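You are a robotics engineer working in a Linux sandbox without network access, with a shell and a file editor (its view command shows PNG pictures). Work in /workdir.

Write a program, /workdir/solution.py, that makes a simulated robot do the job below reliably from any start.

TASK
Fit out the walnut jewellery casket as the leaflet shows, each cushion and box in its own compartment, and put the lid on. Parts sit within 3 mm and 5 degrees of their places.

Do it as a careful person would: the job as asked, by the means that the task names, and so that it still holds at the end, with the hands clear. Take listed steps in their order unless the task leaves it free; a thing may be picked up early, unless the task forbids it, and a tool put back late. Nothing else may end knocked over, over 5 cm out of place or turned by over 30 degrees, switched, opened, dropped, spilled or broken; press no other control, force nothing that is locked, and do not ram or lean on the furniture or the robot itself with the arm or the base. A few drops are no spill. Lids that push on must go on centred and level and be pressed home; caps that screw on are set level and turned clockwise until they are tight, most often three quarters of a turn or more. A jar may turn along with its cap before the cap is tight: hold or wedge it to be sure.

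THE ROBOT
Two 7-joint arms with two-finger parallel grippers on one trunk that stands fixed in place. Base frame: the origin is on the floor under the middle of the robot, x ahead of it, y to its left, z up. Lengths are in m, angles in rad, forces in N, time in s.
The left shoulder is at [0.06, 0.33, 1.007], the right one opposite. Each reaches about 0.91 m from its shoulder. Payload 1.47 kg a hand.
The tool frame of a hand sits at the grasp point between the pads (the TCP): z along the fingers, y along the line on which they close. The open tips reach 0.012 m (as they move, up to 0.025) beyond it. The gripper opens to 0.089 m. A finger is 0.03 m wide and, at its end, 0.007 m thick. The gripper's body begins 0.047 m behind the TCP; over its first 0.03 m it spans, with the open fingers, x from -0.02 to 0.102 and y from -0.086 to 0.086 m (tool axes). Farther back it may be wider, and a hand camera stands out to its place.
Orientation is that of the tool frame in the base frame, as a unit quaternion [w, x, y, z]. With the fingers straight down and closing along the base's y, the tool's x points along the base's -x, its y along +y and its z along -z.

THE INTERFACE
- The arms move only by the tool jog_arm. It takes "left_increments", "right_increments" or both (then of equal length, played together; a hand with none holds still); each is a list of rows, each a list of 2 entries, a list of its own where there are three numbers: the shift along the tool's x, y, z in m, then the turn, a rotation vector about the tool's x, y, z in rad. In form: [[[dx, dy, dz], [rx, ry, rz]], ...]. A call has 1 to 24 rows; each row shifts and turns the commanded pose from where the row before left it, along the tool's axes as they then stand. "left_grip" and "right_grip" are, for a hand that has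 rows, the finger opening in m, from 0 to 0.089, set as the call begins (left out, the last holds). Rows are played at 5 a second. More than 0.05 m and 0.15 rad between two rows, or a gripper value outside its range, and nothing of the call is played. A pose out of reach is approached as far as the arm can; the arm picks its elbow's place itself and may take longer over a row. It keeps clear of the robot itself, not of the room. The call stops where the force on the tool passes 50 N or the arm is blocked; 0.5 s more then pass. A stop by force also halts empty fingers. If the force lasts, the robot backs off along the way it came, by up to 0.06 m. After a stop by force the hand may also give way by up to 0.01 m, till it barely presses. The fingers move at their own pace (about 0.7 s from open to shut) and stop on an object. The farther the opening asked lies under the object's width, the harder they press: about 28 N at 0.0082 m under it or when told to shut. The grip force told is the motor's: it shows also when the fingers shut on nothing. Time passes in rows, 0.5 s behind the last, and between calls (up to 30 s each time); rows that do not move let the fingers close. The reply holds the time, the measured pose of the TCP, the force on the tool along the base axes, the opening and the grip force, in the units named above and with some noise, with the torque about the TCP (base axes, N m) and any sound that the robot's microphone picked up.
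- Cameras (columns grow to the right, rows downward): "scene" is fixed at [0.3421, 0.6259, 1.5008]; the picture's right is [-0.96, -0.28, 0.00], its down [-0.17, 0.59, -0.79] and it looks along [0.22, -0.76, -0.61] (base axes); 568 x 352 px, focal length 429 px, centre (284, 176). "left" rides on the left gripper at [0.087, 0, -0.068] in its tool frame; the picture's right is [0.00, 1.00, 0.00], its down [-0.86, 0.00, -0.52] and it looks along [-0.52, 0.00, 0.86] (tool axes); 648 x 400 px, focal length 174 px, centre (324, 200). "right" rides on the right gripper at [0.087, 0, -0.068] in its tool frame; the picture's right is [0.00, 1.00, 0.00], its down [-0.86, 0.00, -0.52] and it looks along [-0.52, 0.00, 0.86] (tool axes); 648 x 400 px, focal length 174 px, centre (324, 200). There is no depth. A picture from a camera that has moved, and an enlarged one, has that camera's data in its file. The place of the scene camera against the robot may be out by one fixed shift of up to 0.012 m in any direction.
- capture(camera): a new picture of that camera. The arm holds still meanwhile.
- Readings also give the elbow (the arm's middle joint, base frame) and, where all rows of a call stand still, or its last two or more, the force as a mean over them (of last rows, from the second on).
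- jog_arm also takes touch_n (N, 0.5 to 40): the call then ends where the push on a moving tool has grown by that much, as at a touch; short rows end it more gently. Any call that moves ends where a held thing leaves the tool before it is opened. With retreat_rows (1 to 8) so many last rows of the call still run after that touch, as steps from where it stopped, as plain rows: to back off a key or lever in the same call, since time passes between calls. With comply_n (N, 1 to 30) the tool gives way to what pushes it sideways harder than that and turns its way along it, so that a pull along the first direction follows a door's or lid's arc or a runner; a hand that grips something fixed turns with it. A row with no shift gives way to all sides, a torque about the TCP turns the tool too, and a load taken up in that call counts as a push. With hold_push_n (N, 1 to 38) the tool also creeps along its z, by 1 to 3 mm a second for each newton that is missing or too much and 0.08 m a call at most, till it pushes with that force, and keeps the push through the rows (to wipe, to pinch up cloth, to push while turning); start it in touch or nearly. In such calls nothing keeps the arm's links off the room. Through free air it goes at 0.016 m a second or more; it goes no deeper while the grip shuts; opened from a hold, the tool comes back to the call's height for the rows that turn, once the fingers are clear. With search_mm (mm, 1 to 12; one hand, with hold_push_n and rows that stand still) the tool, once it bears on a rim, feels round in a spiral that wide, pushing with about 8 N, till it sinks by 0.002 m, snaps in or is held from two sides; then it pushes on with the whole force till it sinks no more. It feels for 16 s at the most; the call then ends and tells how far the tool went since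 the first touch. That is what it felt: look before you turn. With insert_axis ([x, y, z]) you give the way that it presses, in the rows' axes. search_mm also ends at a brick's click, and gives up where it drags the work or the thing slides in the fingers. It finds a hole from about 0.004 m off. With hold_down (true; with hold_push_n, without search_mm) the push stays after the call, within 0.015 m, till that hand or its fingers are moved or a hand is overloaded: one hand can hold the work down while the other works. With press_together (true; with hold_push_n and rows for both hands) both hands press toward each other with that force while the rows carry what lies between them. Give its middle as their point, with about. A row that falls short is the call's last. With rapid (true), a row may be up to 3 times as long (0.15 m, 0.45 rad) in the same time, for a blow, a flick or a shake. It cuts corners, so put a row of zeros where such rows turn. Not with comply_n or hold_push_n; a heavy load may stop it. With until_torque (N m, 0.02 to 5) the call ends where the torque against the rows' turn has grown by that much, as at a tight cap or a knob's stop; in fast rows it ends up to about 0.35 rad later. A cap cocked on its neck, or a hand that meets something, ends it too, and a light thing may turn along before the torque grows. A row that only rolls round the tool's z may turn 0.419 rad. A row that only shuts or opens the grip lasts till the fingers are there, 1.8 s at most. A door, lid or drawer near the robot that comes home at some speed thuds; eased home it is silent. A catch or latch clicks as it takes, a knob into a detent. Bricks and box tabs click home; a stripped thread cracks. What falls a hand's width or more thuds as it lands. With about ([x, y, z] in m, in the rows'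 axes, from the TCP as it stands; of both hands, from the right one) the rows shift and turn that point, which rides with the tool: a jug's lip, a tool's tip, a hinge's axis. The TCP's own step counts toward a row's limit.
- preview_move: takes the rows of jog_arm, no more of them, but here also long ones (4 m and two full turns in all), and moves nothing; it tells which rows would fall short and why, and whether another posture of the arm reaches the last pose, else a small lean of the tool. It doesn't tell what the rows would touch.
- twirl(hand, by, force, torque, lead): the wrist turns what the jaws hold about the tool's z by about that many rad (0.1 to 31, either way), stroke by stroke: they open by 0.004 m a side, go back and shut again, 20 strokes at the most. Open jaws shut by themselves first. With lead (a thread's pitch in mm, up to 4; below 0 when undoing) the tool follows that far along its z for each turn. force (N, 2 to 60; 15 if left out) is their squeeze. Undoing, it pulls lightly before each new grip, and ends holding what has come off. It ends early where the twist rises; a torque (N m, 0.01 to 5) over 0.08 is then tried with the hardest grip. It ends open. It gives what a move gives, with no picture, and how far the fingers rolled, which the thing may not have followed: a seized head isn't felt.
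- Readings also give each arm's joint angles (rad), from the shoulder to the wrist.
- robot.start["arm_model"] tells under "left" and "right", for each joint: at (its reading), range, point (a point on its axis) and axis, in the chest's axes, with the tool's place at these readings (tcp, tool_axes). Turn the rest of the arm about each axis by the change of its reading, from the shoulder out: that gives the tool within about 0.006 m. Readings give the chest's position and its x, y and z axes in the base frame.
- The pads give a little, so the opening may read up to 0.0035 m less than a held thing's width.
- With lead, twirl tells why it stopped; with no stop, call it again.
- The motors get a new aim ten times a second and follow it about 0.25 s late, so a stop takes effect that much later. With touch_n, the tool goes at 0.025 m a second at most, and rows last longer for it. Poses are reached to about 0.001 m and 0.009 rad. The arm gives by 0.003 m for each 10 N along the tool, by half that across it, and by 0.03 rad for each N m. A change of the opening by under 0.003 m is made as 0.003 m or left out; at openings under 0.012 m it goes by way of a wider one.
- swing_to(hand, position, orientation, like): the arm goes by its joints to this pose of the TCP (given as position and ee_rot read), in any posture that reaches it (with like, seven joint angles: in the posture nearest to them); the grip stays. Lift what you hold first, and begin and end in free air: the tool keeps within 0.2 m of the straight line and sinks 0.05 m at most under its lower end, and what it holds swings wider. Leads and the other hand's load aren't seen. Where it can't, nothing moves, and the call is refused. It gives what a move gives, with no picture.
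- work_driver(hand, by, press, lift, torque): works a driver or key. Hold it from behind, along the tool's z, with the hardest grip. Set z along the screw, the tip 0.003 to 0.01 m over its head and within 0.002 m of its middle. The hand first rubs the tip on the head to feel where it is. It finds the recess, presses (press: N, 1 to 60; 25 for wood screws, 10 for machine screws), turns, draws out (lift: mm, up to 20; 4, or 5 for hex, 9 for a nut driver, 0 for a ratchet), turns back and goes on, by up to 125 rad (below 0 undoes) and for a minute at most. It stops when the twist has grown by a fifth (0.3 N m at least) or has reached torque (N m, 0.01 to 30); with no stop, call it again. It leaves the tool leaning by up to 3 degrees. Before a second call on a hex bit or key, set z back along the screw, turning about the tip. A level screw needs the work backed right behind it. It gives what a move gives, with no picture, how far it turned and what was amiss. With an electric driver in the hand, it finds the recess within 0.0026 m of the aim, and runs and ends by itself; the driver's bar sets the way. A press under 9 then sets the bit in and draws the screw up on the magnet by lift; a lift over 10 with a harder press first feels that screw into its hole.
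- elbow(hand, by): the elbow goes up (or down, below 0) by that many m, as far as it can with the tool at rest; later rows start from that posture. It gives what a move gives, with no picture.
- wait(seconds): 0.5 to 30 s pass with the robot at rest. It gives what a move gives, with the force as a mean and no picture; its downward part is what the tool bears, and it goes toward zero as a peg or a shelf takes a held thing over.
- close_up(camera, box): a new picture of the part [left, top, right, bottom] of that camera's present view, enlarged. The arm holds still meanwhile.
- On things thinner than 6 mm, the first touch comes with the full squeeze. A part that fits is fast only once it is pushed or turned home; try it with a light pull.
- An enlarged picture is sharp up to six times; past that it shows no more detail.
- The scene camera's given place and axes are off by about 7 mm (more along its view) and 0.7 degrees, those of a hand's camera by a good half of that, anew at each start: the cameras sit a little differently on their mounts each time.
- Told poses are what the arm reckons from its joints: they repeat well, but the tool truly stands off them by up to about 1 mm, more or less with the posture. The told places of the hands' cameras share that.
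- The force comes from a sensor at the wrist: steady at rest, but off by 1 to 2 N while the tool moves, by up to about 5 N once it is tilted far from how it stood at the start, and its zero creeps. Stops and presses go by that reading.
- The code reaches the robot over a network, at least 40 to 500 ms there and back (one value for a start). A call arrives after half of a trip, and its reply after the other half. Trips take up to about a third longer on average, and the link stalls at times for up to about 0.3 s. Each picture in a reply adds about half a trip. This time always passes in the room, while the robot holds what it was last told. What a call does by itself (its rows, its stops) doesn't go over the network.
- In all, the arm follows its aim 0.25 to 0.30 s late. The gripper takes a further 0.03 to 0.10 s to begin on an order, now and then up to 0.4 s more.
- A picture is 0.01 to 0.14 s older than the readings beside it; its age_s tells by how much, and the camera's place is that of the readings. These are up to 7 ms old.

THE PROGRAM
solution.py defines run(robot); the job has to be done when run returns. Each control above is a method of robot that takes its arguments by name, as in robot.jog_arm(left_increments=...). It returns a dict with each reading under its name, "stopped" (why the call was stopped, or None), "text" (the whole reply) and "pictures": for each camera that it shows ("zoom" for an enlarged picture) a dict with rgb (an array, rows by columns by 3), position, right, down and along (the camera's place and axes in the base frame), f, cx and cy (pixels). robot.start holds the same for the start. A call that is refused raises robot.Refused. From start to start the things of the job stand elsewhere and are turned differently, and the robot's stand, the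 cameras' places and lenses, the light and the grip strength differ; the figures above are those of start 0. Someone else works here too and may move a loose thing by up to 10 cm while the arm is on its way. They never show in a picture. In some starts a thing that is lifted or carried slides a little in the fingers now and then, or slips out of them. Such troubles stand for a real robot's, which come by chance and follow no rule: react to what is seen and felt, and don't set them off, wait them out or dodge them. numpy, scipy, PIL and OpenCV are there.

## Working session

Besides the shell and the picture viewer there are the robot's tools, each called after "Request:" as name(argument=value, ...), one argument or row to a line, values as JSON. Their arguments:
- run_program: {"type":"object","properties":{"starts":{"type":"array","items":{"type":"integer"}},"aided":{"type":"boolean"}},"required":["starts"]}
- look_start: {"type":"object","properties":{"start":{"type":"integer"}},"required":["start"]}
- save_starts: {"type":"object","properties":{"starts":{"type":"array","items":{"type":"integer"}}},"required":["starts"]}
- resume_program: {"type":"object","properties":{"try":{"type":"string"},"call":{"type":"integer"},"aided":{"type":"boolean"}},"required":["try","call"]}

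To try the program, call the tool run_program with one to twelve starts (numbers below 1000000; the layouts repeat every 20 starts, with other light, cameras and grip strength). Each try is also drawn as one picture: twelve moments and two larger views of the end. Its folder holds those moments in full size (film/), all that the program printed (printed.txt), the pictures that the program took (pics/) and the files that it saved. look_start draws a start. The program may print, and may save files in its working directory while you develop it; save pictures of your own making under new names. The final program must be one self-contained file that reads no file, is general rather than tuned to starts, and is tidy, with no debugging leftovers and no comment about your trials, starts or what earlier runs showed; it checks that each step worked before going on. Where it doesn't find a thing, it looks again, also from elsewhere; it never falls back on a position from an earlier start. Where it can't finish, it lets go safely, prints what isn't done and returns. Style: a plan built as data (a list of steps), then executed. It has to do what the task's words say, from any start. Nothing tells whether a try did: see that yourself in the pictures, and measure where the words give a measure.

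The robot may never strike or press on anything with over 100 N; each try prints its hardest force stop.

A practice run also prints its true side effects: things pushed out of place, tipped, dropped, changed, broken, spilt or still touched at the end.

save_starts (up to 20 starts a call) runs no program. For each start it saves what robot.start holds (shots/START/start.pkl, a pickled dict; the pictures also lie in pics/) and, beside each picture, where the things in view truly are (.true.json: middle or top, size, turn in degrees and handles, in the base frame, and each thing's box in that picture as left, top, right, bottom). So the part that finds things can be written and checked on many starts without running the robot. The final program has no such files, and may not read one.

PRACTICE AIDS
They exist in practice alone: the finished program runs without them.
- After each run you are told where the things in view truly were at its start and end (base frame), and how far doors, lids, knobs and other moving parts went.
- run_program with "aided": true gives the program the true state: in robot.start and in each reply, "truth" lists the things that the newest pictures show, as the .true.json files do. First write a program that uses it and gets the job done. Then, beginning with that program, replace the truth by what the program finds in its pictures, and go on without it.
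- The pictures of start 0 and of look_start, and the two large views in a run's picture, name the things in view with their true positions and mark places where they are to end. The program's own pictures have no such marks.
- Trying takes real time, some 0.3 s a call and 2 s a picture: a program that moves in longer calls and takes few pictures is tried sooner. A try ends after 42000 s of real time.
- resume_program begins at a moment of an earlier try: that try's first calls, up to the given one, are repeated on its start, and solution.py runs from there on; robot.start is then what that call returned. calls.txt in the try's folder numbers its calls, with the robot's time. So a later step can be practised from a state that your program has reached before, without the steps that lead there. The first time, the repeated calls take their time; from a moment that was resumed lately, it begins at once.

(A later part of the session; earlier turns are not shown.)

View /workdir/v/a.png

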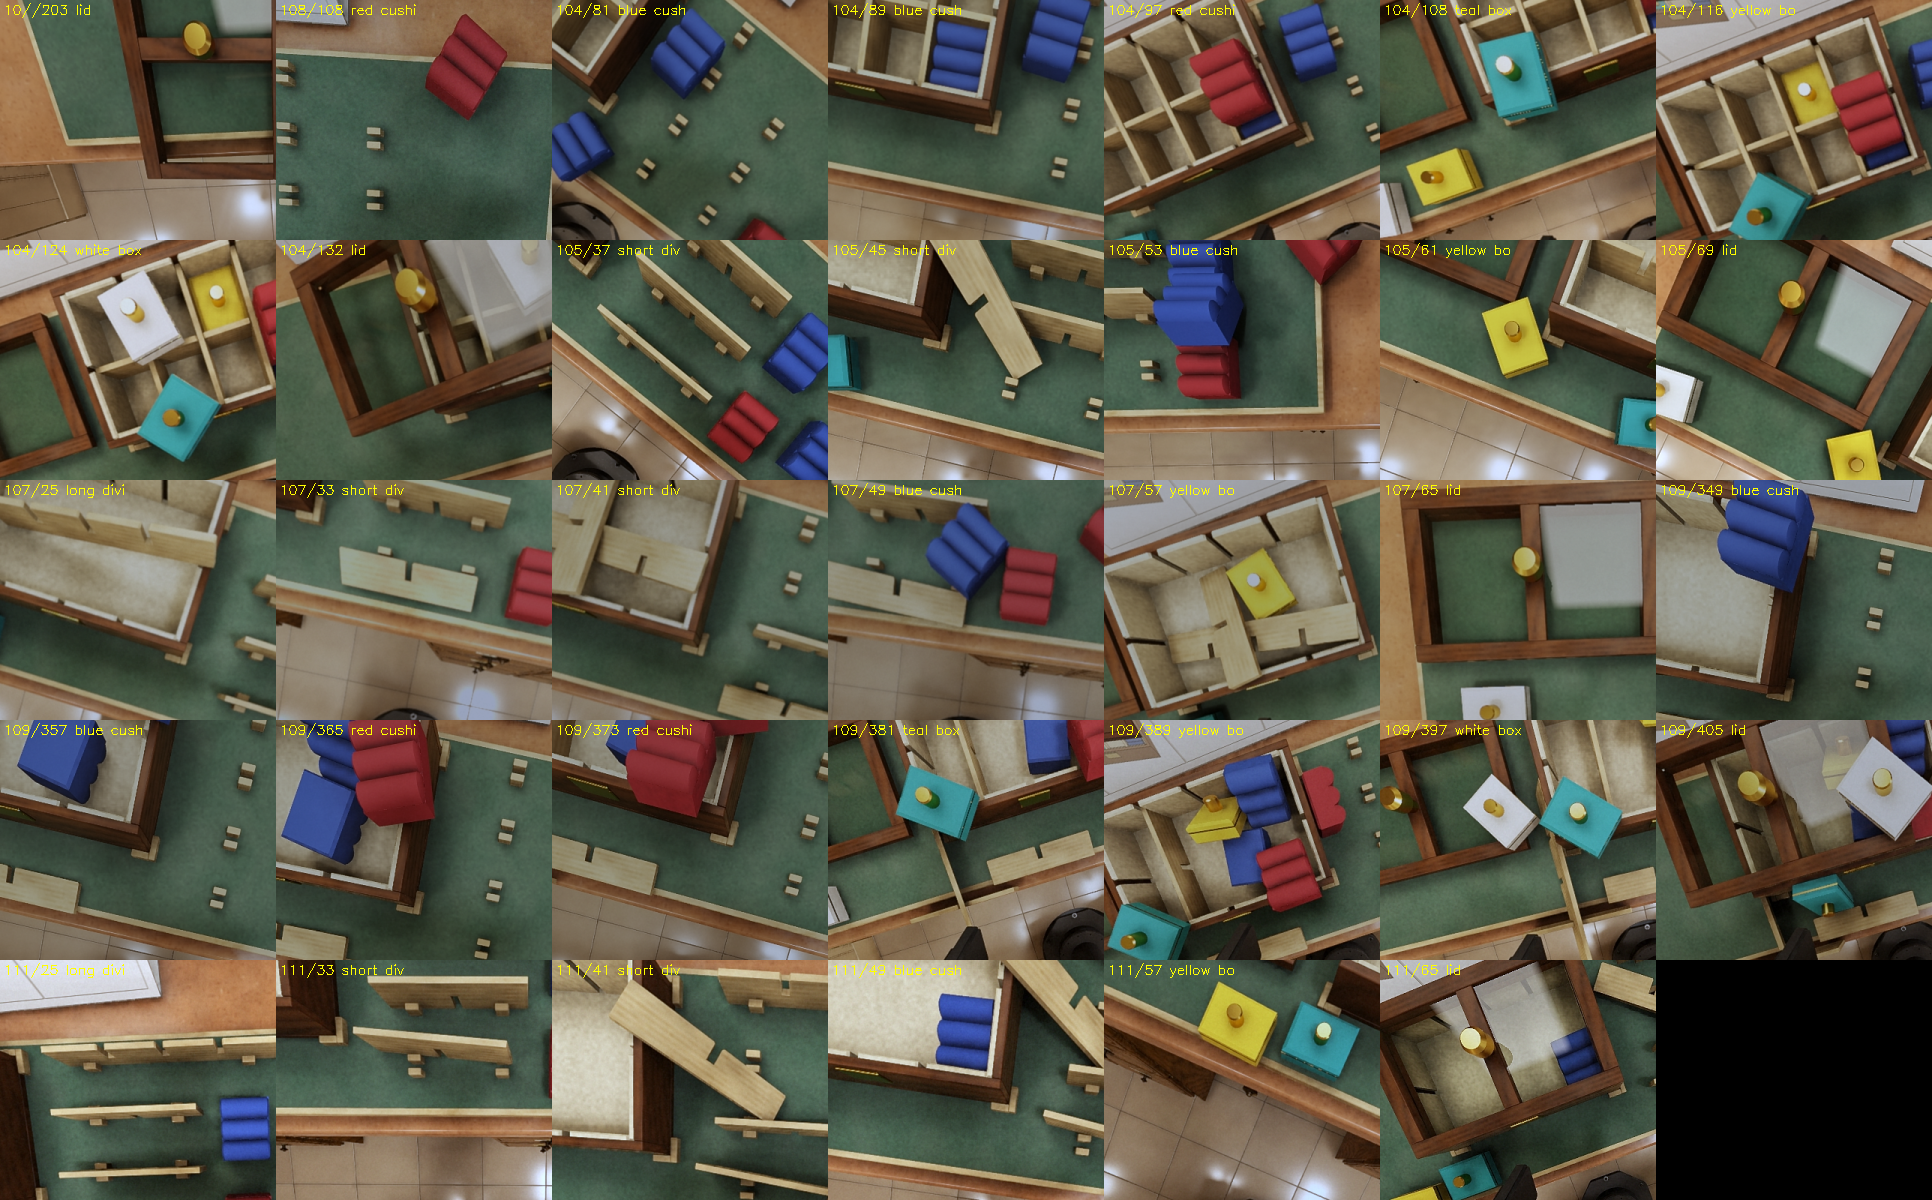

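```bash
cd /workdir && ls && cat build.sh && wc -l src/*.py && cat src/geo.py src/parts.py src/view.py
```

```text
__pycache__
base.py
build.sh
cal.pkl
ed.py
exp.py
f_casket.py
f_casket_m.py
f_fin.py
f_parts.py
f_parts2.py
lib.py
mont.py
pics
rel.py
runs
shapefit.py
shots
solution.py
src
start0
t1.py
t10.py
t11.py
t2.py
t3.py
t4.py
t5.py
t6.py
t7.py
t8.py
t9.py
v
#!/bin/bash
# build.sh final | dev [extra modules]
cd /workdir; python - "$@" <<'P'
import sys,os
mods=[m for m in 'geo parts view fit stray arm bench grasp job'.split() if os.path.exists(f'src/{m}.py')]+(['dev','trace']+sys.argv[2:] if sys.argv[1]=='dev' else [])
open('solution.py','w').write('\n\n\n'.join(open(f'src/{m}.py').read().strip() for m in mods)+'\n')
P
python -m py_compile solution.py && wc -l solution.py
  177 src/arm.py
  205 src/bench.py
   19 src/dev.py
   25 src/drops.py
  175 src/fit.py
   96 src/geo.py
  114 src/grasp.py
  397 src/job.py
  207 src/parts.py
   65 src/trace.py
   55 src/view.py
 1535 total
import contextlib
import functools
import itertools
from dataclasses import dataclass, field

import cv2
import numpy as np
from scipy.ndimage import gaussian_filter1d
from scipy.optimize import least_squares
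from scipy.spatial.transform import Rotation

MM = 0.001
DEG = np.pi / 180
UP = np.array([0.0, 0.0, 1.0])
UNITS = np.array([MM, MM, MM, DEG, DEG, DEG])


# --------------------------------------------------------------------------
# Rigid frames, as 4 x 4 matrices
# --------------------------------------------------------------------------

def rot(vector):
    return Rotation.from_rotvec(vector).as_matrix()


def rotvec(matrix):
    return Rotation.from_matrix(matrix).as_rotvec()


def frame(position=(0, 0, 0), rotation=None):
    result = np.eye(4)
    result[:3, 3] = position
    if rotation is not None:
        result[:3, :3] = rotation
    return result


def flat(position, yaw=0.0):
    return frame(position, rot(UP * yaw))


def inv(pose):
    return frame(-pose[:3, :3].T @ pose[:3, 3], pose[:3, :3].T)


def apply(pose, points):
    return np.asarray(points) @ pose[:3, :3].T + pose[:3, 3]


def shifted(pose, offset):
    return frame(offset) @ pose


def from_twist(twist):
    return frame(twist[:3], rot(twist[3:]))


def to_twist(pose):
    return np.r_[pose[:3, 3], rotvec(pose[:3, :3])]


def yaw_of(pose):
    return np.arctan2(pose[1, 0], pose[0, 0])


def tilt_of(pose):
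    return np.arccos(np.clip(pose[2, 2], -1, 1))


def wrap(angle, period=2 * np.pi):
    return (angle + period / 2) % period - period / 2


def hand_rotation(heading, lean):
    """Fingers down, camera towards `heading`, wrist leaning back by `lean`."""
    return rot(UP * heading) @ rot([0, -lean, 0]) @ np.diag([1.0, -1.0, -1.0])


def block(x, y, z):
    """Corners of a box that is given by three ranges in mm."""
    return np.array(list(itertools.product(x, y, z)), float) * MM


def lathe(rings, sides=20):
    """A convex solid round z, from (radius, height) pairs in mm."""
    turn = np.arange(sides) * 2 * np.pi / sides
    return np.vstack([np.c_[r * np.cos(turn), r * np.sin(turn), np.full(sides, z)]
                      for r, z in rings]) * MM


def skin_points(corners, spacing):
    """Points all over the surface of a block, at most `spacing` mm apart."""
    low, high = corners.min(axis=0), corners.max(axis=0)
    lines = [np.linspace(a, b, int((b - a) / MM / spacing) + 2) for a, b in zip(low, high)]
    points = np.stack(np.meshgrid(*lines), axis=-1).reshape(-1, 3)
    return points[((points == low) | (points == high)).any(axis=1)]
# --------------------------------------------------------------------------
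# Shapes and colours. Measures are in mm, from the middle of a thing's foot.
# The casket's x runs away from the robot, its y to the robot's left.
# --------------------------------------------------------------------------

class Solid:
    """A box in space, for questions of clearance and of what hides what."""

    def __init__(self, corners, pose=None):
        low, high = corners.min(axis=0), corners.max(axis=0)
        self.half = (high - low) / 2
        self.to_own = frame(-(high + low) / 2) @ (np.eye(4) if pose is None else inv(pose))

    def distance(self, points):
        beyond = np.abs(apply(self.to_own, points)) - self.half
        return np.linalg.norm(np.maximum(beyond, 0), axis=-1) + np.minimum(beyond.max(axis=-1), 0)


def hidden(points, solids, eye):
    """Which points have a solid between them and the eye."""
    frames = np.array([solid.to_own for solid in solids]).reshape(-1, 4, 4)
    half = np.array([solid.half for solid in solids]).reshape(-1, 3, 1) - 0.2 * MM
    origin = (frames @ np.r_[eye, 1])[:, :3, None]
    pace = 1 / (frames[:, :3, :3] @ (points - eye).T + 1e-12)
    middle, span = -origin * pace, half * np.abs(pace)
    enter, leave = (middle - span).max(axis=1), (middle + span).min(axis=1)
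    return ((enter < leave) & (enter < 1) & (leave > 0)).any(axis=0)


def clearance(points, solids):
    """The least distance from any of the points to any of the solids, up to 5 cm."""
    middle = points.mean(axis=0)
    radius = np.linalg.norm(points - middle, axis=1).max()
    return min([0.05] + [solid.distance(points).min() for solid in solids
                         if solid.distance(middle) < radius + 0.05])


# A tone is a weighted sum of the logarithms of red, green and blue. It is
# higher on the thing that it is made for than on what lies round that thing.
BRIGHT = (0, 1, 0)
DARK = (0, -1, 0)
MAPLE = (1, 0, -1)
WALNUT = (1, -1.5, 0)
LIT_WOOD = (1, 0, 0)
BRASS = (0, 0, -1)
RED = (0.7, -1, 0.3)
BLUE = (-0.3, -0.7, 1)
TEAL = (-1, 0.3, 0.7)
YELLOW = (0.2, 1, -1)
WHITE = (-0.3, 0, 1.3)


@dataclass
class Patch:
    """Convex bodies whose joint outline shows in a picture, by any one of the tones."""
    bodies: list
    tones: list
    contrast: float = 0.15
    fill: list = field(default_factory=list)        # alike in tone, but not outlined
    screens: list = field(default_factory=list)     # own boxes that may hide the outline


@dataclass
class Colour:
    """Ranges of hue (in degrees), saturation and value."""
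    hue: tuple
    saturation: tuple
    value: tuple = (0.12, 2)

    def likeness(self, rgb):
        """For each pixel, from 0 to 1."""
        def within(level, low, high, soft):
            return np.clip(0.5 + np.minimum(level - low, high - level) / soft, 0, 1)

        hue, saturation, value = cv2.split(cv2.cvtColor(rgb / 255, cv2.COLOR_RGB2HSV))
        hue = wrap(hue - np.mean(self.hue), 360) + np.mean(self.hue)
        pale = within(saturation, -1, 0.13, 0.06)
        return np.float32(np.maximum(within(hue, *self.hue, 8), pale)
                          * within(saturation, *self.saturation, 0.1) * within(value, *self.value, 0.1))


@dataclass(eq=False)
class Kind:
    name: str
    form: str
    patches: list
    face: list          # the blocks that show from above, all at one height
    bulk: list          # the blocks that it takes up
    colour: Colour
    crown: list = None  # the patches that still show in a compartment, if not all do

    @property
    def corners(self):
        return np.vstack(self.bulk)

    def skin(self):
        return np.vstack([skin_points(corners, 5) for corners in self.bulk])


RIM, FLOOR, DIVIDER_HEIGHT, BOARD_THICKNESS = 44, 6, 30, 12
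BOARD = block((-140, 90), (-430, 370), (-BOARD_THICKNESS, 0))


def ring(outer, inner, z):
    """The four bars of a rectangular frame, from its outer and inner half sizes."""
    return ([block((s * inner[0], s * outer[0]), (-outer[1], outer[1]), z) for s in (-1, 1)]
            + [block((-outer[0], outer[0]), (s * inner[1], s * outer[1]), z) for s in (-1, 1)])


def slab(half_x, half_y, *heights):
    return block((-half_x, half_x), (-half_y, half_y), heights)


def make_casket():
    def lining(wall, end, slots):
        cuts = [-end] + [at + s * 3.1 for at in slots for s in (-1, 1)] + [end]
        return [np.vstack([block((s * wall, s * (wall - 4)), (a, b), (FLOOR, RIM - 1.5)),
                           block((s * wall, s * (wall - 2.5)),
                                 (a + 1.5 * (a > -end), b - 1.5 * (b < end)), (RIM,))])
                for s in (-1, 1) for a, b in zip(cuts[::2], cuts[1::2])]

    panels = lining(64, 101.5, (-50, 0, 50)) + [p[:, [1, 0, 2]] for p in lining(101.5, 64, (0,))]
    cream = Patch(panels, [BRIGHT], 0.25, [slab(64, 101.5, FLOOR)], ring((71, 108.5), (64, 101.5), (0, RIM)))
    return Kind("casket", "casket", [cream, Patch([slab(64, 101.5, RIM)], [BRIGHT], 0.25)], [slab(64, 101.5, RIM)],
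                ring((71, 108.5), (60, 97.5), (0, RIM)) + [slab(71, 108.5, 0, FLOOR)],
                Colour((31, 100), (-1, 0.62), (0.2, 2)))


def make_divider(name, half, notches, web):
    """A divider runs along its x; `web` is the height range that its notches leave."""
    cuts = [-half] + [at + s * 3.2 for at in notches for s in (-1, 1)] + [half]
    spans = list(zip(cuts[::2], cuts[1::2]))
    bodies = [block(span, (-2.5, 2.5), (0, 30)) for span in spans] + [slab(half, 2.5, *web)]
    top = [block(span, (-2.5, 2.5), (30,)) for span in (spans if web[0] == 0 else [(-half, half)])]
    return Kind(name, "divider", [Patch(bodies, [BRIGHT, MAPLE], 0.06), Patch(top, [BRIGHT, MAPLE], 0.06)],
                top, [slab(half, 2.5, 0, 30)], Colour((32, 70), (0.05, 0.68), (0.2, 2)))


def make_cushion(name, tone, colour):
    roll = lathe([(7.25, -21.5), (9.25, -19.5), (9.25, 19.5), (7.25, 21.5)], 24)[:, [0, 2, 1]]
    rolls = [roll + np.array([x, 0, 20.25]) * MM for x in (-18.5, 0, 18.5)]
    foot = np.vstack([slab(27.75, 21.5, 1.5, 21), slab(26.25, 20, 0)])
    return Kind(name, "cushion", [Patch([foot] + rolls, [tone], 0.2)], [slab(27.75, 21.5, 20)],
                [slab(27.75, 21.5, 0, 29.5)], colour, [Patch(rolls, [tone, np.equal(tone, max(tone))])])


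def make_box(name, tone, colour):
    top = np.vstack([slab(27.75, 21.5, 17), slab(23.75, 17.5, 19.5)])
    body = np.vstack([top, slab(27.75, 21.5, 1.8), slab(26, 19.7, 0)])
    knob = lathe([(6.4, 19.5), (6.4, 29.3), (5.2, 30.5)])
    patches = [Patch([body], [tone], 0.15, [knob]), Patch([top], [BRIGHT], 0.08, [knob]), Patch([knob], [BRASS], 0.2)]
    return Kind(name, "box", patches, [slab(27.75, 21.5, 17)],
                [slab(27.75, 21.5, 0, 19.5), slab(6.4, 6.4, 0, 30.5)], colour)


def make_lid():
    top = ring((71, 108.5), (56, 93.5), (13,)) + [slab(56, 7, 13)]
    knob = slab(11, 11, 13, 36)
    return Kind("lid", "lid", [Patch(top, [WALNUT, LIT_WOOD], 0.1, screens=[knob])], top,
                [slab(71, 108.5, 0, 13), knob], Colour((0, 36), (0.42, 2), (0, 0.54)))


CASKET = make_casket()
LONG_DIVIDER = make_divider("long divider", 101, (-50, 0, 50), (0, 15))
SHORT_DIVIDER = make_divider("short divider", 63.5, (0,), (15.5, 30))
RED_CUSHION = make_cushion("red cushion", RED, Colour((-15, 11), (0.5, 2)))
BLUE_CUSHION = make_cushion("blue cushion", BLUE, Colour((205, 250), (0.33, 2)))
TEAL_BOX = make_box("teal box", TEAL, Colour((163, 200), (0.42, 2), (0.25, 2)))
YELLOW_BOX = make_box("yellow box", YELLOW, Colour((42, 68), (0.5, 2), (0.35, 2)))
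WHITE_BOX = make_box("white box", WHITE, Colour((-200, 200), (-1, 0.24), (0.5, 2)))
LID = make_lid()
PAPER_WHITE = Colour((-200, 200), (-1, 0.26), (0.3, 2))
MAT_GREEN = Colour((85, 160), (0.18, 0.5))


def finger_patch(gap):
    """The two fingers as the hand's camera sees them, in the tool frame."""
    inner, tip = gap / MM / 2 + 0.1, tip_length(gap) / MM

    def plate(half, y, back, front, radius):
        arc = np.linspace(0, np.pi / 2, 5)
        rounded = [(s * (half - radius + radius * np.cos(a)), side, tip + front - radius + radius * np.sin(a))
                   for s in (-1, 1) for side in y for a in arc]
        return np.vstack([np.array(rounded) * MM, block((-half, half), y, (tip + back,))])

    bodies, links = [], []
    for s in (-1, 1):
        bodies += [plate(14.8, s * (inner + np.array([0, 2.0])), -38, -0.6, 3.0),
                   plate(16.0, s * (inner + np.array([2.0, 6.9])), -42, 1.3, 5.1),
                   plate(7.8, s * (inner + np.array([6.9, 13.9])), -45, -8.4, 4.0)]
        links.append(block((-17, 17), (s * (inner - 1), s * (inner + 22)), (tip - 75, tip - 33)))
    return Patch(bodies, [DARK], 0.3, links)


def hand_blocks(gap):
    """Boxes round the fingers and round the rest of the hand, in the tool frame."""
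    inner, tip = gap / MM / 2, tip_length(gap) / MM
    fingers = []
    rest = [block((-24, 24), (-52, 52), (-80, -47)), block((-40, 40), (-52, 52), (-200, -80)),
            block((-62, -30), (-17, 17), (-125, -73)), block((70, 105), (-25, 25), (-95, -50))]
    for s in (-1, 1):
        fingers += [block((-16, 16), (s * inner, s * (inner + 7.2)), (tip - 42, tip)),
                    block((-8, 8), (s * inner, s * (inner + 14.2)), (tip - 42, tip - 8))]
        rest += [block((-17, 17), (s * (inner + 3), s * (inner + 20)), (tip - 56, tip - 38)),
                 block((-17, 17), (s * (inner + 12), s * min(inner + 51, 87)), (-85, tip - 54))]
    return fingers, rest
# --------------------------------------------------------------------------
# Pictures
# --------------------------------------------------------------------------

def evenly_exposed(rgb):
    """Scale a picture so that the green mat, if it shows, is always equally bright."""
    coarse = np.ascontiguousarray(rgb[::4, ::4])
    mat = coarse[MAT_GREEN.likeness(coarse) > 0.5, 1]
    return rgb * np.float32(np.clip(92 / np.percentile(mat, 70), 0.6, 1.4)) if len(mat) > 400 else rgb


class View:
    """A picture from a hand's camera, with the hand's pose and opening."""

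    def __init__(self, picture, arm=None):
        self.rgb = np.asarray(picture["rgb"], np.float32)
        self.size = np.array(self.rgb.shape[1::-1])
        self.focal = picture["f"]
        self.centre = np.array([picture["cx"], picture["cy"]]) - 0.5
        axes = np.column_stack([picture["right"], picture["down"], picture["along"]])
        self.told = frame(picture["position"], Rotation.from_matrix(axes).as_matrix())
        if arm is not None:
            self.rgb = evenly_exposed(self.rgb * arm.balance)
            self.tool = arm.correction @ self.told @ inv(arm.told_mount)
            self.pose = self.tool @ arm.mount
            self.gap = arm.gap
            fingers, rest = hand_blocks(arm.gap)
            self.hand = [Solid(corners, self.tool) for corners in fingers + rest
                         if corners[:, 0].min() < 0]

    def pixels(self, in_camera):
        depth = np.maximum(in_camera[..., 2:], 0.005)
        return in_camera[..., :2] / depth * self.focal + self.centre

    def project(self, points):
        return self.pixels(apply(inv(self.pose), points))

    def shows(self, points, screens=()):
        """Which points are in the picture, with neither the hand nor a screen before them."""
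        pixels = self.project(points)
        inside = np.all((pixels > 4) & (pixels < self.size - 5), axis=1)
        return inside & ~hidden(points, [*screens, *self.hand], self.pose[:3, 3])

    def colours(self, grid):
        pixels = np.float32(self.project(grid))
        return cv2.remap(cv2.GaussianBlur(self.rgb, (0, 0), 0.8), pixels[..., 0], pixels[..., 1],
                         cv2.INTER_LINEAR)

    def box_around(self, in_camera):
        """The part of the full picture, in its proportions, that holds these points."""
        pixels = np.clip(self.pixels(in_camera), 0, self.size)
        low, high = pixels.min(axis=0) - 6, pixels.max(axis=0) + 6
        span = self.size * np.clip(((high - low) / self.size).max(), 1 / 6, 1)
        corner = np.clip((low + high - span) / 2, 0, self.size - span)
        return [int(round(value)) for value in (*corner, *(corner + span))]
```

```bash
cd /workdir && cat src/fit.py src/arm.py
```

```text
# --------------------------------------------------------------------------
# Finding things: a template gives a rough place, the outline an exact one
# --------------------------------------------------------------------------

@dataclass
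class Fit:
    pose: np.ndarray
    quality: float      # the share of the visible outline that lies on an edge, all four sides counting alike
    seen: float         # the share of the outline that is in sight


def outline(view, patch, pose, screens):
    """Points on a patch's outline (own frame), their normals in the picture, and which show."""
    to_camera = inv(view.pose) @ pose
    hulls, points, normals, owners = [], [], [], []
    for number, body in enumerate(patch.bodies + patch.fill):
        pixels = view.pixels(apply(to_camera, body))
        first = cv2.convexHull(np.float32(pixels), returnPoints=False)[:, 0]
        second = np.roll(first, -1)
        sides = pixels[second] - pixels[first]
        lengths = np.linalg.norm(sides, axis=1) + 1e-9
        outward = np.c_[sides[:, 1], -sides[:, 0]] / lengths[:, None]
        hulls.append((outward, (outward * pixels[first]).sum(axis=1)))
        if number < len(patch.bodies):
            marks = np.r_[0, np.cumsum(lengths)]
            spacing = max(4.0, marks[-1] / 160)
            along = np.arange(min(spacing, marks[-1]) / 2, marks[-1], spacing)
            side = np.searchsorted(marks, along) - 1
            share = ((along - marks[side]) / lengths[side])[:, None]
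            points.append(body[first[side]] * (1 - share) + body[second[side]] * share)
            normals.append(outward[side])
            owners.append(np.full(len(side), number))
    points, normals, owners = np.vstack(points), np.vstack(normals), np.concatenate(owners)
    pixels = view.pixels(apply(to_camera, points))
    free = np.ones(len(points), bool)
    for number, (outward, limit) in enumerate(hulls):
        free &= (((pixels + 2.5 * normals) @ outward.T - limit).max(axis=1) > 0) | (owners == number)
    screens = [*screens, *(Solid(own, pose) for own in patch.screens)]
    return points[free], normals[free], view.shows(apply(pose, points[free]), screens)


def side_of(points, extent):
    """The end (0 or 1) or flank (2 or 3) of a thing to which each of its points is nearest."""
    inset = extent - np.abs(points)
    return np.where(inset[:, 0] < inset[:, 1] + 0.3 * MM, 0 + (points[:, 0] > 0), 2 + (points[:, 1] > 0))


def find_edges(view, patch, pixels, normals, reach):
    """Along each normal, the offset to the likeliest edge and whether it is a clear one."""
    offsets = np.arange(-np.ceil(reach) - 3, np.ceil(reach) + 3.1, 0.5)
    rgb = 0
    for aside in (-1.5, 0, 1.5):
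        line = np.float32((pixels + aside * normals[:, ::-1] * [1, -1])[:, None]
                          + normals[:, None] * offsets[:, None])
        rgb = rgb + cv2.remap(view.rgb, line[..., 0], line[..., 1], cv2.INTER_LINEAR,
                              borderMode=cv2.BORDER_REPLICATE) / 3
    slope = np.linalg.norm(gaussian_filter1d(rgb, 1.6, axis=1, order=1), axis=2)
    tones = np.log(gaussian_filter1d(rgb, 1.0, axis=1) + 20) @ np.float32(patch.tones).T
    drop = (tones[:, :-8] - tones[:, 8:]).max(axis=2)
    before, here, after = slope[:, 3:-5], slope[:, 4:-4], slope[:, 5:-3]
    offsets = offsets[4:-4]
    merit = np.minimum(drop, 3 * patch.contrast) * np.exp(-(offsets / reach) ** 2)
    merit[(here < before) | (here <= after) | (drop < patch.contrast)] = 0
    best = np.arange(len(pixels)), merit.argmax(axis=1)
    bend = np.minimum(before[best] - 2 * here[best] + after[best], -1e-6)
    return offsets[best[1]] + np.clip(0.25 * (before[best] - after[best]) / bend, -0.5, 0.5), merit[best] > 0


def fit_outline(views, patches, pose, spread, screens=(), reaches=(4, 2.5, 1.5, 1, 0.7), about=None):
    """Move a model until its outline lies on the edges in the pictures.

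    `spread` is how far the pose may be off: three shifts in mm and three turns
    in degrees, in the frame `about`. `reaches` are the search widths in mm.
    """
    about = pose if about is None else about
    in_about = inv(about) @ pose
    spread = UNITS * spread
    extent = np.abs(np.vstack(patches[0].bodies)).max(axis=0)
    moved = about
    quality = seen = 0.0
    for reach in reaches:
        rows, misses, scales, qualities, sights = [], [], [], [], []
        for view in views:
            to_camera = inv(view.pose) @ moved
            good, tried, total = np.zeros(4), np.zeros(4), 0
            for patch in patches:
                points, normals, shown = outline(view, patch, moved @ in_about, screens)
                total += len(points)
                if shown.sum() < 3:
                    continue
                side = side_of(points[shown], extent)
                points, normals = apply(in_about, points[shown]), normals[shown]
                in_camera = apply(to_camera, points)
                zoom = view.focal / np.maximum(in_camera[:, 2], 0.02)
                per_mm = np.median(zoom) * MM
                offset, clear = find_edges(view, patch, view.pixels(in_camera), normals, max(2.0, reach * per_mm))
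                good += np.bincount(side, clear & (np.abs(offset) < max(1.2, 0.6 * per_mm)), 4)
                tried += np.bincount(side, minlength=4)
                lift = -(normals * in_camera[:, :2]).sum(axis=1) / np.maximum(in_camera[:, 2], 0.02)
                pull = (np.c_[normals, lift] * zoom[:, None]) @ to_camera[:3, :3]
                rows.append(np.c_[pull, np.cross(points, pull)][clear] * spread)
                misses.append(offset[clear])
                scales.append(np.full(clear.sum(), max(0.6, 0.35 * reach * per_mm)))
            sights.append(tried.sum() / max(total, 1))
            if sights[-1] > 0.2:
                qualities.append(np.average(good / np.maximum(tried, 1), weights=np.minimum(tried, 8)))
        if not qualities or sum(map(len, misses)) < 8:
            return Fit(pose, 0.0, max(sights))
        quality, seen = min(qualities), max(sights)
        rows, misses, scales = np.vstack(rows), np.concatenate(misses), np.concatenate(scales)
        so_far = to_twist(inv(about) @ moved) / spread
        step = np.zeros(6)
        for _ in range(6):
            weight = 1 / (scales ** 2 + (misses - rows @ step) ** 2) / 6
            step = np.linalg.solve(rows.T @ (rows * weight[:, None]) + np.eye(6),
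                                   rows.T @ (misses * weight) - so_far)
        moved = moved @ from_twist(step * spread)
    return Fit(moved @ in_about, quality, seen)


CELL = 2 * MM


@functools.lru_cache(maxsize=None)
def template(kind, degrees):
    """Weights that take the mean over a thing's face, less the mean just outside it."""
    band = 4 * MM if kind.form == "divider" else 6 * MM
    faces = [apply(flat((0, 0, 0), degrees * DEG), face)[:, :2] / CELL for face in kind.face]
    half = (np.abs(np.vstack(faces)).max(axis=0) + band / CELL + 2).astype(int)
    fine = np.zeros((2 * half[::-1] + 1) * 3, np.uint8)
    for face in faces:
        cv2.fillConvexPoly(fine, cv2.convexHull(np.int32(((face + half) * 3 + 1) * 16)), 1, shift=4)
    away = cv2.distanceTransform(1 - fine, cv2.DIST_L2, 3)
    around = (away > 0) & (away < 3 * band / CELL)
    weights = np.float32(fine / fine.sum() - around / around.sum())
    return cv2.resize(weights, tuple(2 * half + 1), interpolation=cv2.INTER_AREA) * 9


def level_grid(area, height):
    low, high = area.min(axis=0), area.max(axis=0)
    xs, ys = np.meshgrid(np.arange(low[0], high[0], CELL), np.arange(low[1], high[1], CELL))
    return np.dstack([xs, ys, np.full(xs.shape, height)])


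def rough_places(view, kind, base, area, count, screens=(), lookalikes=(), degrees=None):
    """The likeliest poses of a level thing in `area` of the frame `base`.

    What shows against the `lookalikes`, solids of the thing's own colour, is left out.
    """
    degrees = degrees or range(0, 180, 15 if kind.form in ("cushion", "box") else 3)
    grid = level_grid(area, kind.face[0][0, 2])
    points = apply(base, grid)
    likeness = kind.colour.likeness(view.colours(points))
    alike, eye = likeness > 0, view.pose[:3, 3]
    likeness[alike] *= view.shows(points[alike], screens) & ~hidden(2 * points[alike] - eye, lookalikes, eye)
    if likeness.sum() < 60:
        return []
    scores = np.array([cv2.filter2D(likeness, -1, template(kind, angle), borderType=cv2.BORDER_REPLICATE)
                       for angle in degrees])
    best = scores.max(axis=0)
    poses = []
    while len(poses) < count and best.max() > 0.25:
        row, column = np.unravel_index(best.argmax(), best.shape)
        poses.append(base @ flat((*grid[row, column, :2], 0), degrees[scores[:, row, column].argmax()] * DEG))
        cv2.circle(best, (int(column), int(row)), 9 if kind.form == "divider" else 18, 0, -1)
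    return poses


def colour_share(view, kind, pose, screens=()):
    """How much of the face at this pose has the kind's colour; None if it is out of sight."""
    shares = np.array(list(itertools.product(np.linspace(0.15, 0.85, 6), repeat=2)))
    points = apply(pose, np.vstack([face.min(axis=0) + np.ptp(face, axis=0) * np.c_[shares, shares[:, 0]]
                                    for face in kind.face]))
    points = points[view.shows(points, screens)]
    return kind.colour.likeness(view.colours(points[None])).mean() if len(points) >= 10 else None
# --------------------------------------------------------------------------
# One arm with its gripper and camera
# --------------------------------------------------------------------------

WRIST_BACK = 0.247      # from the TCP back to the level of the wrist centre
WRIST_SIDE = 0.076      # from the tool's axis out to the wrist centre
WRIST_REACH = 0.640     # shoulder to wrist, a little short of a straight arm
UPPER_ARM, FOREARM, FOREARM_SKEW = 0.298, 0.351, 0.222
ELBOW_UP = [-0.25, -0.5, 0.0, 2.2, 0.0, 1.3, 0.0]
FULL_OPEN = 0.089
STILL = [[0.0, 0.0, 0.0], [0.0, 0.0, 0.0]]


class Trouble(Exception):
    """A step did not go as planned."""


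def tip_length(gap):
    """How far the finger tips stand beyond the TCP; they swing on links."""
    return np.sqrt(0.055 ** 2 - (gap / 2 - 0.009) ** 2) - 0.0299


def heading_of(pose):
    return np.arctan2(pose[0, 1], -pose[1, 1])


class Arm:
    def __init__(self, robot, side):
        self.robot = robot
        self.side = side
        start = robot.start
        self.shoulder = np.add(start["chest position"], start["arm_model"][side]["point"][0])
        self.sign = np.sign(self.shoulder[1])
        self.parking = frame((0.34, 0.4 * self.sign, 1.08), hand_rotation(0, 10 * DEG))
        self.correction = np.eye(4)     # from the poses that this arm tells to those that both agree on
        self._read(start)
        picture = start["pictures"][side]
        self.lens = View(picture)
        self.told_mount = inv(self.pose) @ self.lens.told
        self.mount = self.told_mount.copy()
        self.balance = np.ones(3, np.float32)

    def _read(self, reply):
        side = self.side
        w, x, y, z = reply[side + "_ee_rot"]
        self.pose = self.correction @ frame(reply[side + "_position"], Rotation.from_quat([x, y, z, w]).as_matrix())
        self.force = np.array(reply[side + "_contact_force"])
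        self.torque = np.array(reply[side + "_torque"])
        self.gap = reply[side + "_finger_gap"]
        self.squeeze = reply[side + "_finger_force"]
        self.joints = reply[side + "_joint angles"]
        self.stopped = reply["stopped"]

    def strain(self, pose):
        """How near a pose comes to the arm's limits: 0 is easy, over 1 is out of bounds."""
        axis = pose[:3, 2]
        line = pose[:3, 3] - WRIST_BACK * axis - self.shoulder
        across = line - (line @ axis) * axis
        wrist = line - WRIST_SIDE * across / np.linalg.norm(across)
        span = np.linalg.norm(wrist)
        droop = np.arccos(np.clip((FOREARM ** 2 + span ** 2 - UPPER_ARM ** 2) / (2 * FOREARM * span), -1, 1))
        pitch = np.arcsin(wrist[2] / span) - droop - FOREARM_SKEW
        bearing = np.arctan2(wrist[1], wrist[0])
        forearm = rot(UP * bearing) @ [np.cos(pitch), 0, np.sin(pitch)] @ pose[:3, :3]
        roll, bend = abs(np.arctan2(forearm[1], forearm[0])), np.arccos(forearm[2])
        return max(0.0, 1 + (span - WRIST_REACH) / 0.04, 1 + (roll - 2.5) / 0.8,
                   1 + (abs(self.twist(pose)) - 2.5) / 0.8, 1 + (0.4 - bend) / 0.3)

    def outward(self, position):
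        return np.arctan2(position[1] - self.shoulder[1], position[0] - self.shoulder[0])

    def twist(self, pose):
        """About how far the last joint stands from the middle of its range."""
        return wrap(heading_of(pose) - self.outward(pose[:3, 3] - WRIST_BACK * pose[:3, 2]))

    def _heading(self, pose):
        return self.outward(pose[:3, 3] - WRIST_BACK * pose[:3, 2]) + self.twist(pose)

    def between(self, start, end, step=0.03, turn=0.12):
        """Poses along a straight line, turning the way that the last joint allows."""
        first, last = self._heading(start), self._heading(end)
        lean = rot(-UP * first) @ start[:3, :3]
        change = rotvec(lean.T @ rot(-UP * last) @ end[:3, :3])
        shift = end[:3, 3] - start[:3, 3]
        count = int(max(np.linalg.norm(shift) / step,
                        (abs(last - first) + np.linalg.norm(change)) / turn)) + 1
        return [frame(start[:3, 3] + t * shift,
                      rot(UP * (first + t * (last - first))) @ lean @ rot(t * change))
                for t in np.arange(1, count + 1) / count]

    def jog(self, rows, grip=None, **options):
        if grip is not None:
            options[self.side + "_grip"] = float(np.clip(grip, 0, FULL_OPEN))
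        for first in range(0, len(rows), 24):
            options[self.side + "_increments"] = rows[first:first + 24]
            self._read(self.robot.jog_arm(**options))
            if self.stopped:
                return

    def _rows(self, poses, step, turn):
        rows, last = [], self.pose
        for goal in poses:
            for pose in self.between(last, goal, step, turn):
                twist = to_twist(inv(last) @ pose)
                rows.append([twist[:3].tolist(), twist[3:].tolist()])
                last = pose
        return rows

    def move(self, *poses, grip=None, step=0.03, turn=0.12):
        """Go through these poses in free air."""
        self.jog(self._rows(poses, step, turn) + [STILL] * 2, grip)
        if self.stopped:
            raise Trouble(f"the {self.side} arm was stopped: {self.stopped}")
        if np.linalg.norm(self.pose[:3, 3] - poses[-1][:3, 3]) > 0.006:
            raise Trouble(f"the {self.side} arm fell short of its aim")

    def rise(self, height, step=0.01):
        """Go straight up, as far as the arm can."""
        self.jog(self._rows([shifted(self.pose, height * UP)], step, 0.1))

    def lower_to(self, pose, heights):
        """Come down in stages, each of which takes out what the joints lagged in the one before."""
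        for height in heights:
            self.move(shifted(pose, height * MM * UP), step=0.005, turn=0.04)

    def feel(self, pose, force, step=1 * MM):
        """Go slowly towards a pose. True if a touch ended the move."""
        self.jog(self._rows([pose], step, 0.02), touch_n=force)
        return bool(self.stopped)

        self.jog([STILL] * 4, opening)

    def rest(self):
        self._read(self.robot.wait(seconds=0.5))

    def unwind(self):
        """Go to the parking place, rolling the hand so that its camera faces outward."""
        model = self.robot.start["arm_model"][self.side]
        shift = (self.parking[:3, 3] - self.pose[:3, 3]) @ self.pose[:3, :3]
        self.jog([[(shift / 16).tolist(), STILL[1]]] * 16)
        angle = -self.joints[6] * np.sign(np.dot(model["axis"][6], model["tool_axes"][2]))
        self.jog([[STILL[0], [0.0, 0.0, float(angle / 12)]]] * 12)
        self.move(self.parking)
        self.square_up()

    @property
    def askew(self):
        """Whether the elbow has wandered aside, which ends with the shoulder at its stop."""
        return abs(self.joints[2]) > 0.9

    def square_up(self):
        """At the parking place, bring the elbow back over the line from shoulder to wrist."""
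        x, y, z, w = Rotation.from_matrix(self.parking[:3, :3]).as_quat().tolist()
        with contextlib.suppress(self.robot.Refused):
            self._read(self.robot.swing_to(hand=self.side, position=self.parking[:3, 3].tolist(),
                                           orientation=[w, x, y, z], like=ELBOW_UP))

    def aimed(self, eye, rotation):
        """The pose of the tool that puts its camera at `eye`."""
        return frame(eye - rotation @ self.mount[:3, 3], rotation)

    def look(self, points=None):
        """A picture from the hand, enlarged to hold `points` if they are given."""
        if points is None:
            picture = self.robot.capture(camera=self.side)["pictures"][self.side]
        else:
            box = self.lens.box_around(apply(inv(self.pose @ self.mount), points))
            picture = self.robot.close_up(camera=self.side, box=box)["pictures"]["zoom"]
        return View(picture, self)

    def set_white_balance(self):
        """Take most of the colour cast out, by the white gripper body at the picture's foot."""
        rgb = self.look().rgb
        rows, columns = rgb.shape[:2]
        white = np.median(rgb[-rows // 8:, columns // 3:-columns // 3], axis=(0, 1))
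        self.balance = self.balance * (white.max() / white) ** 0.7
```

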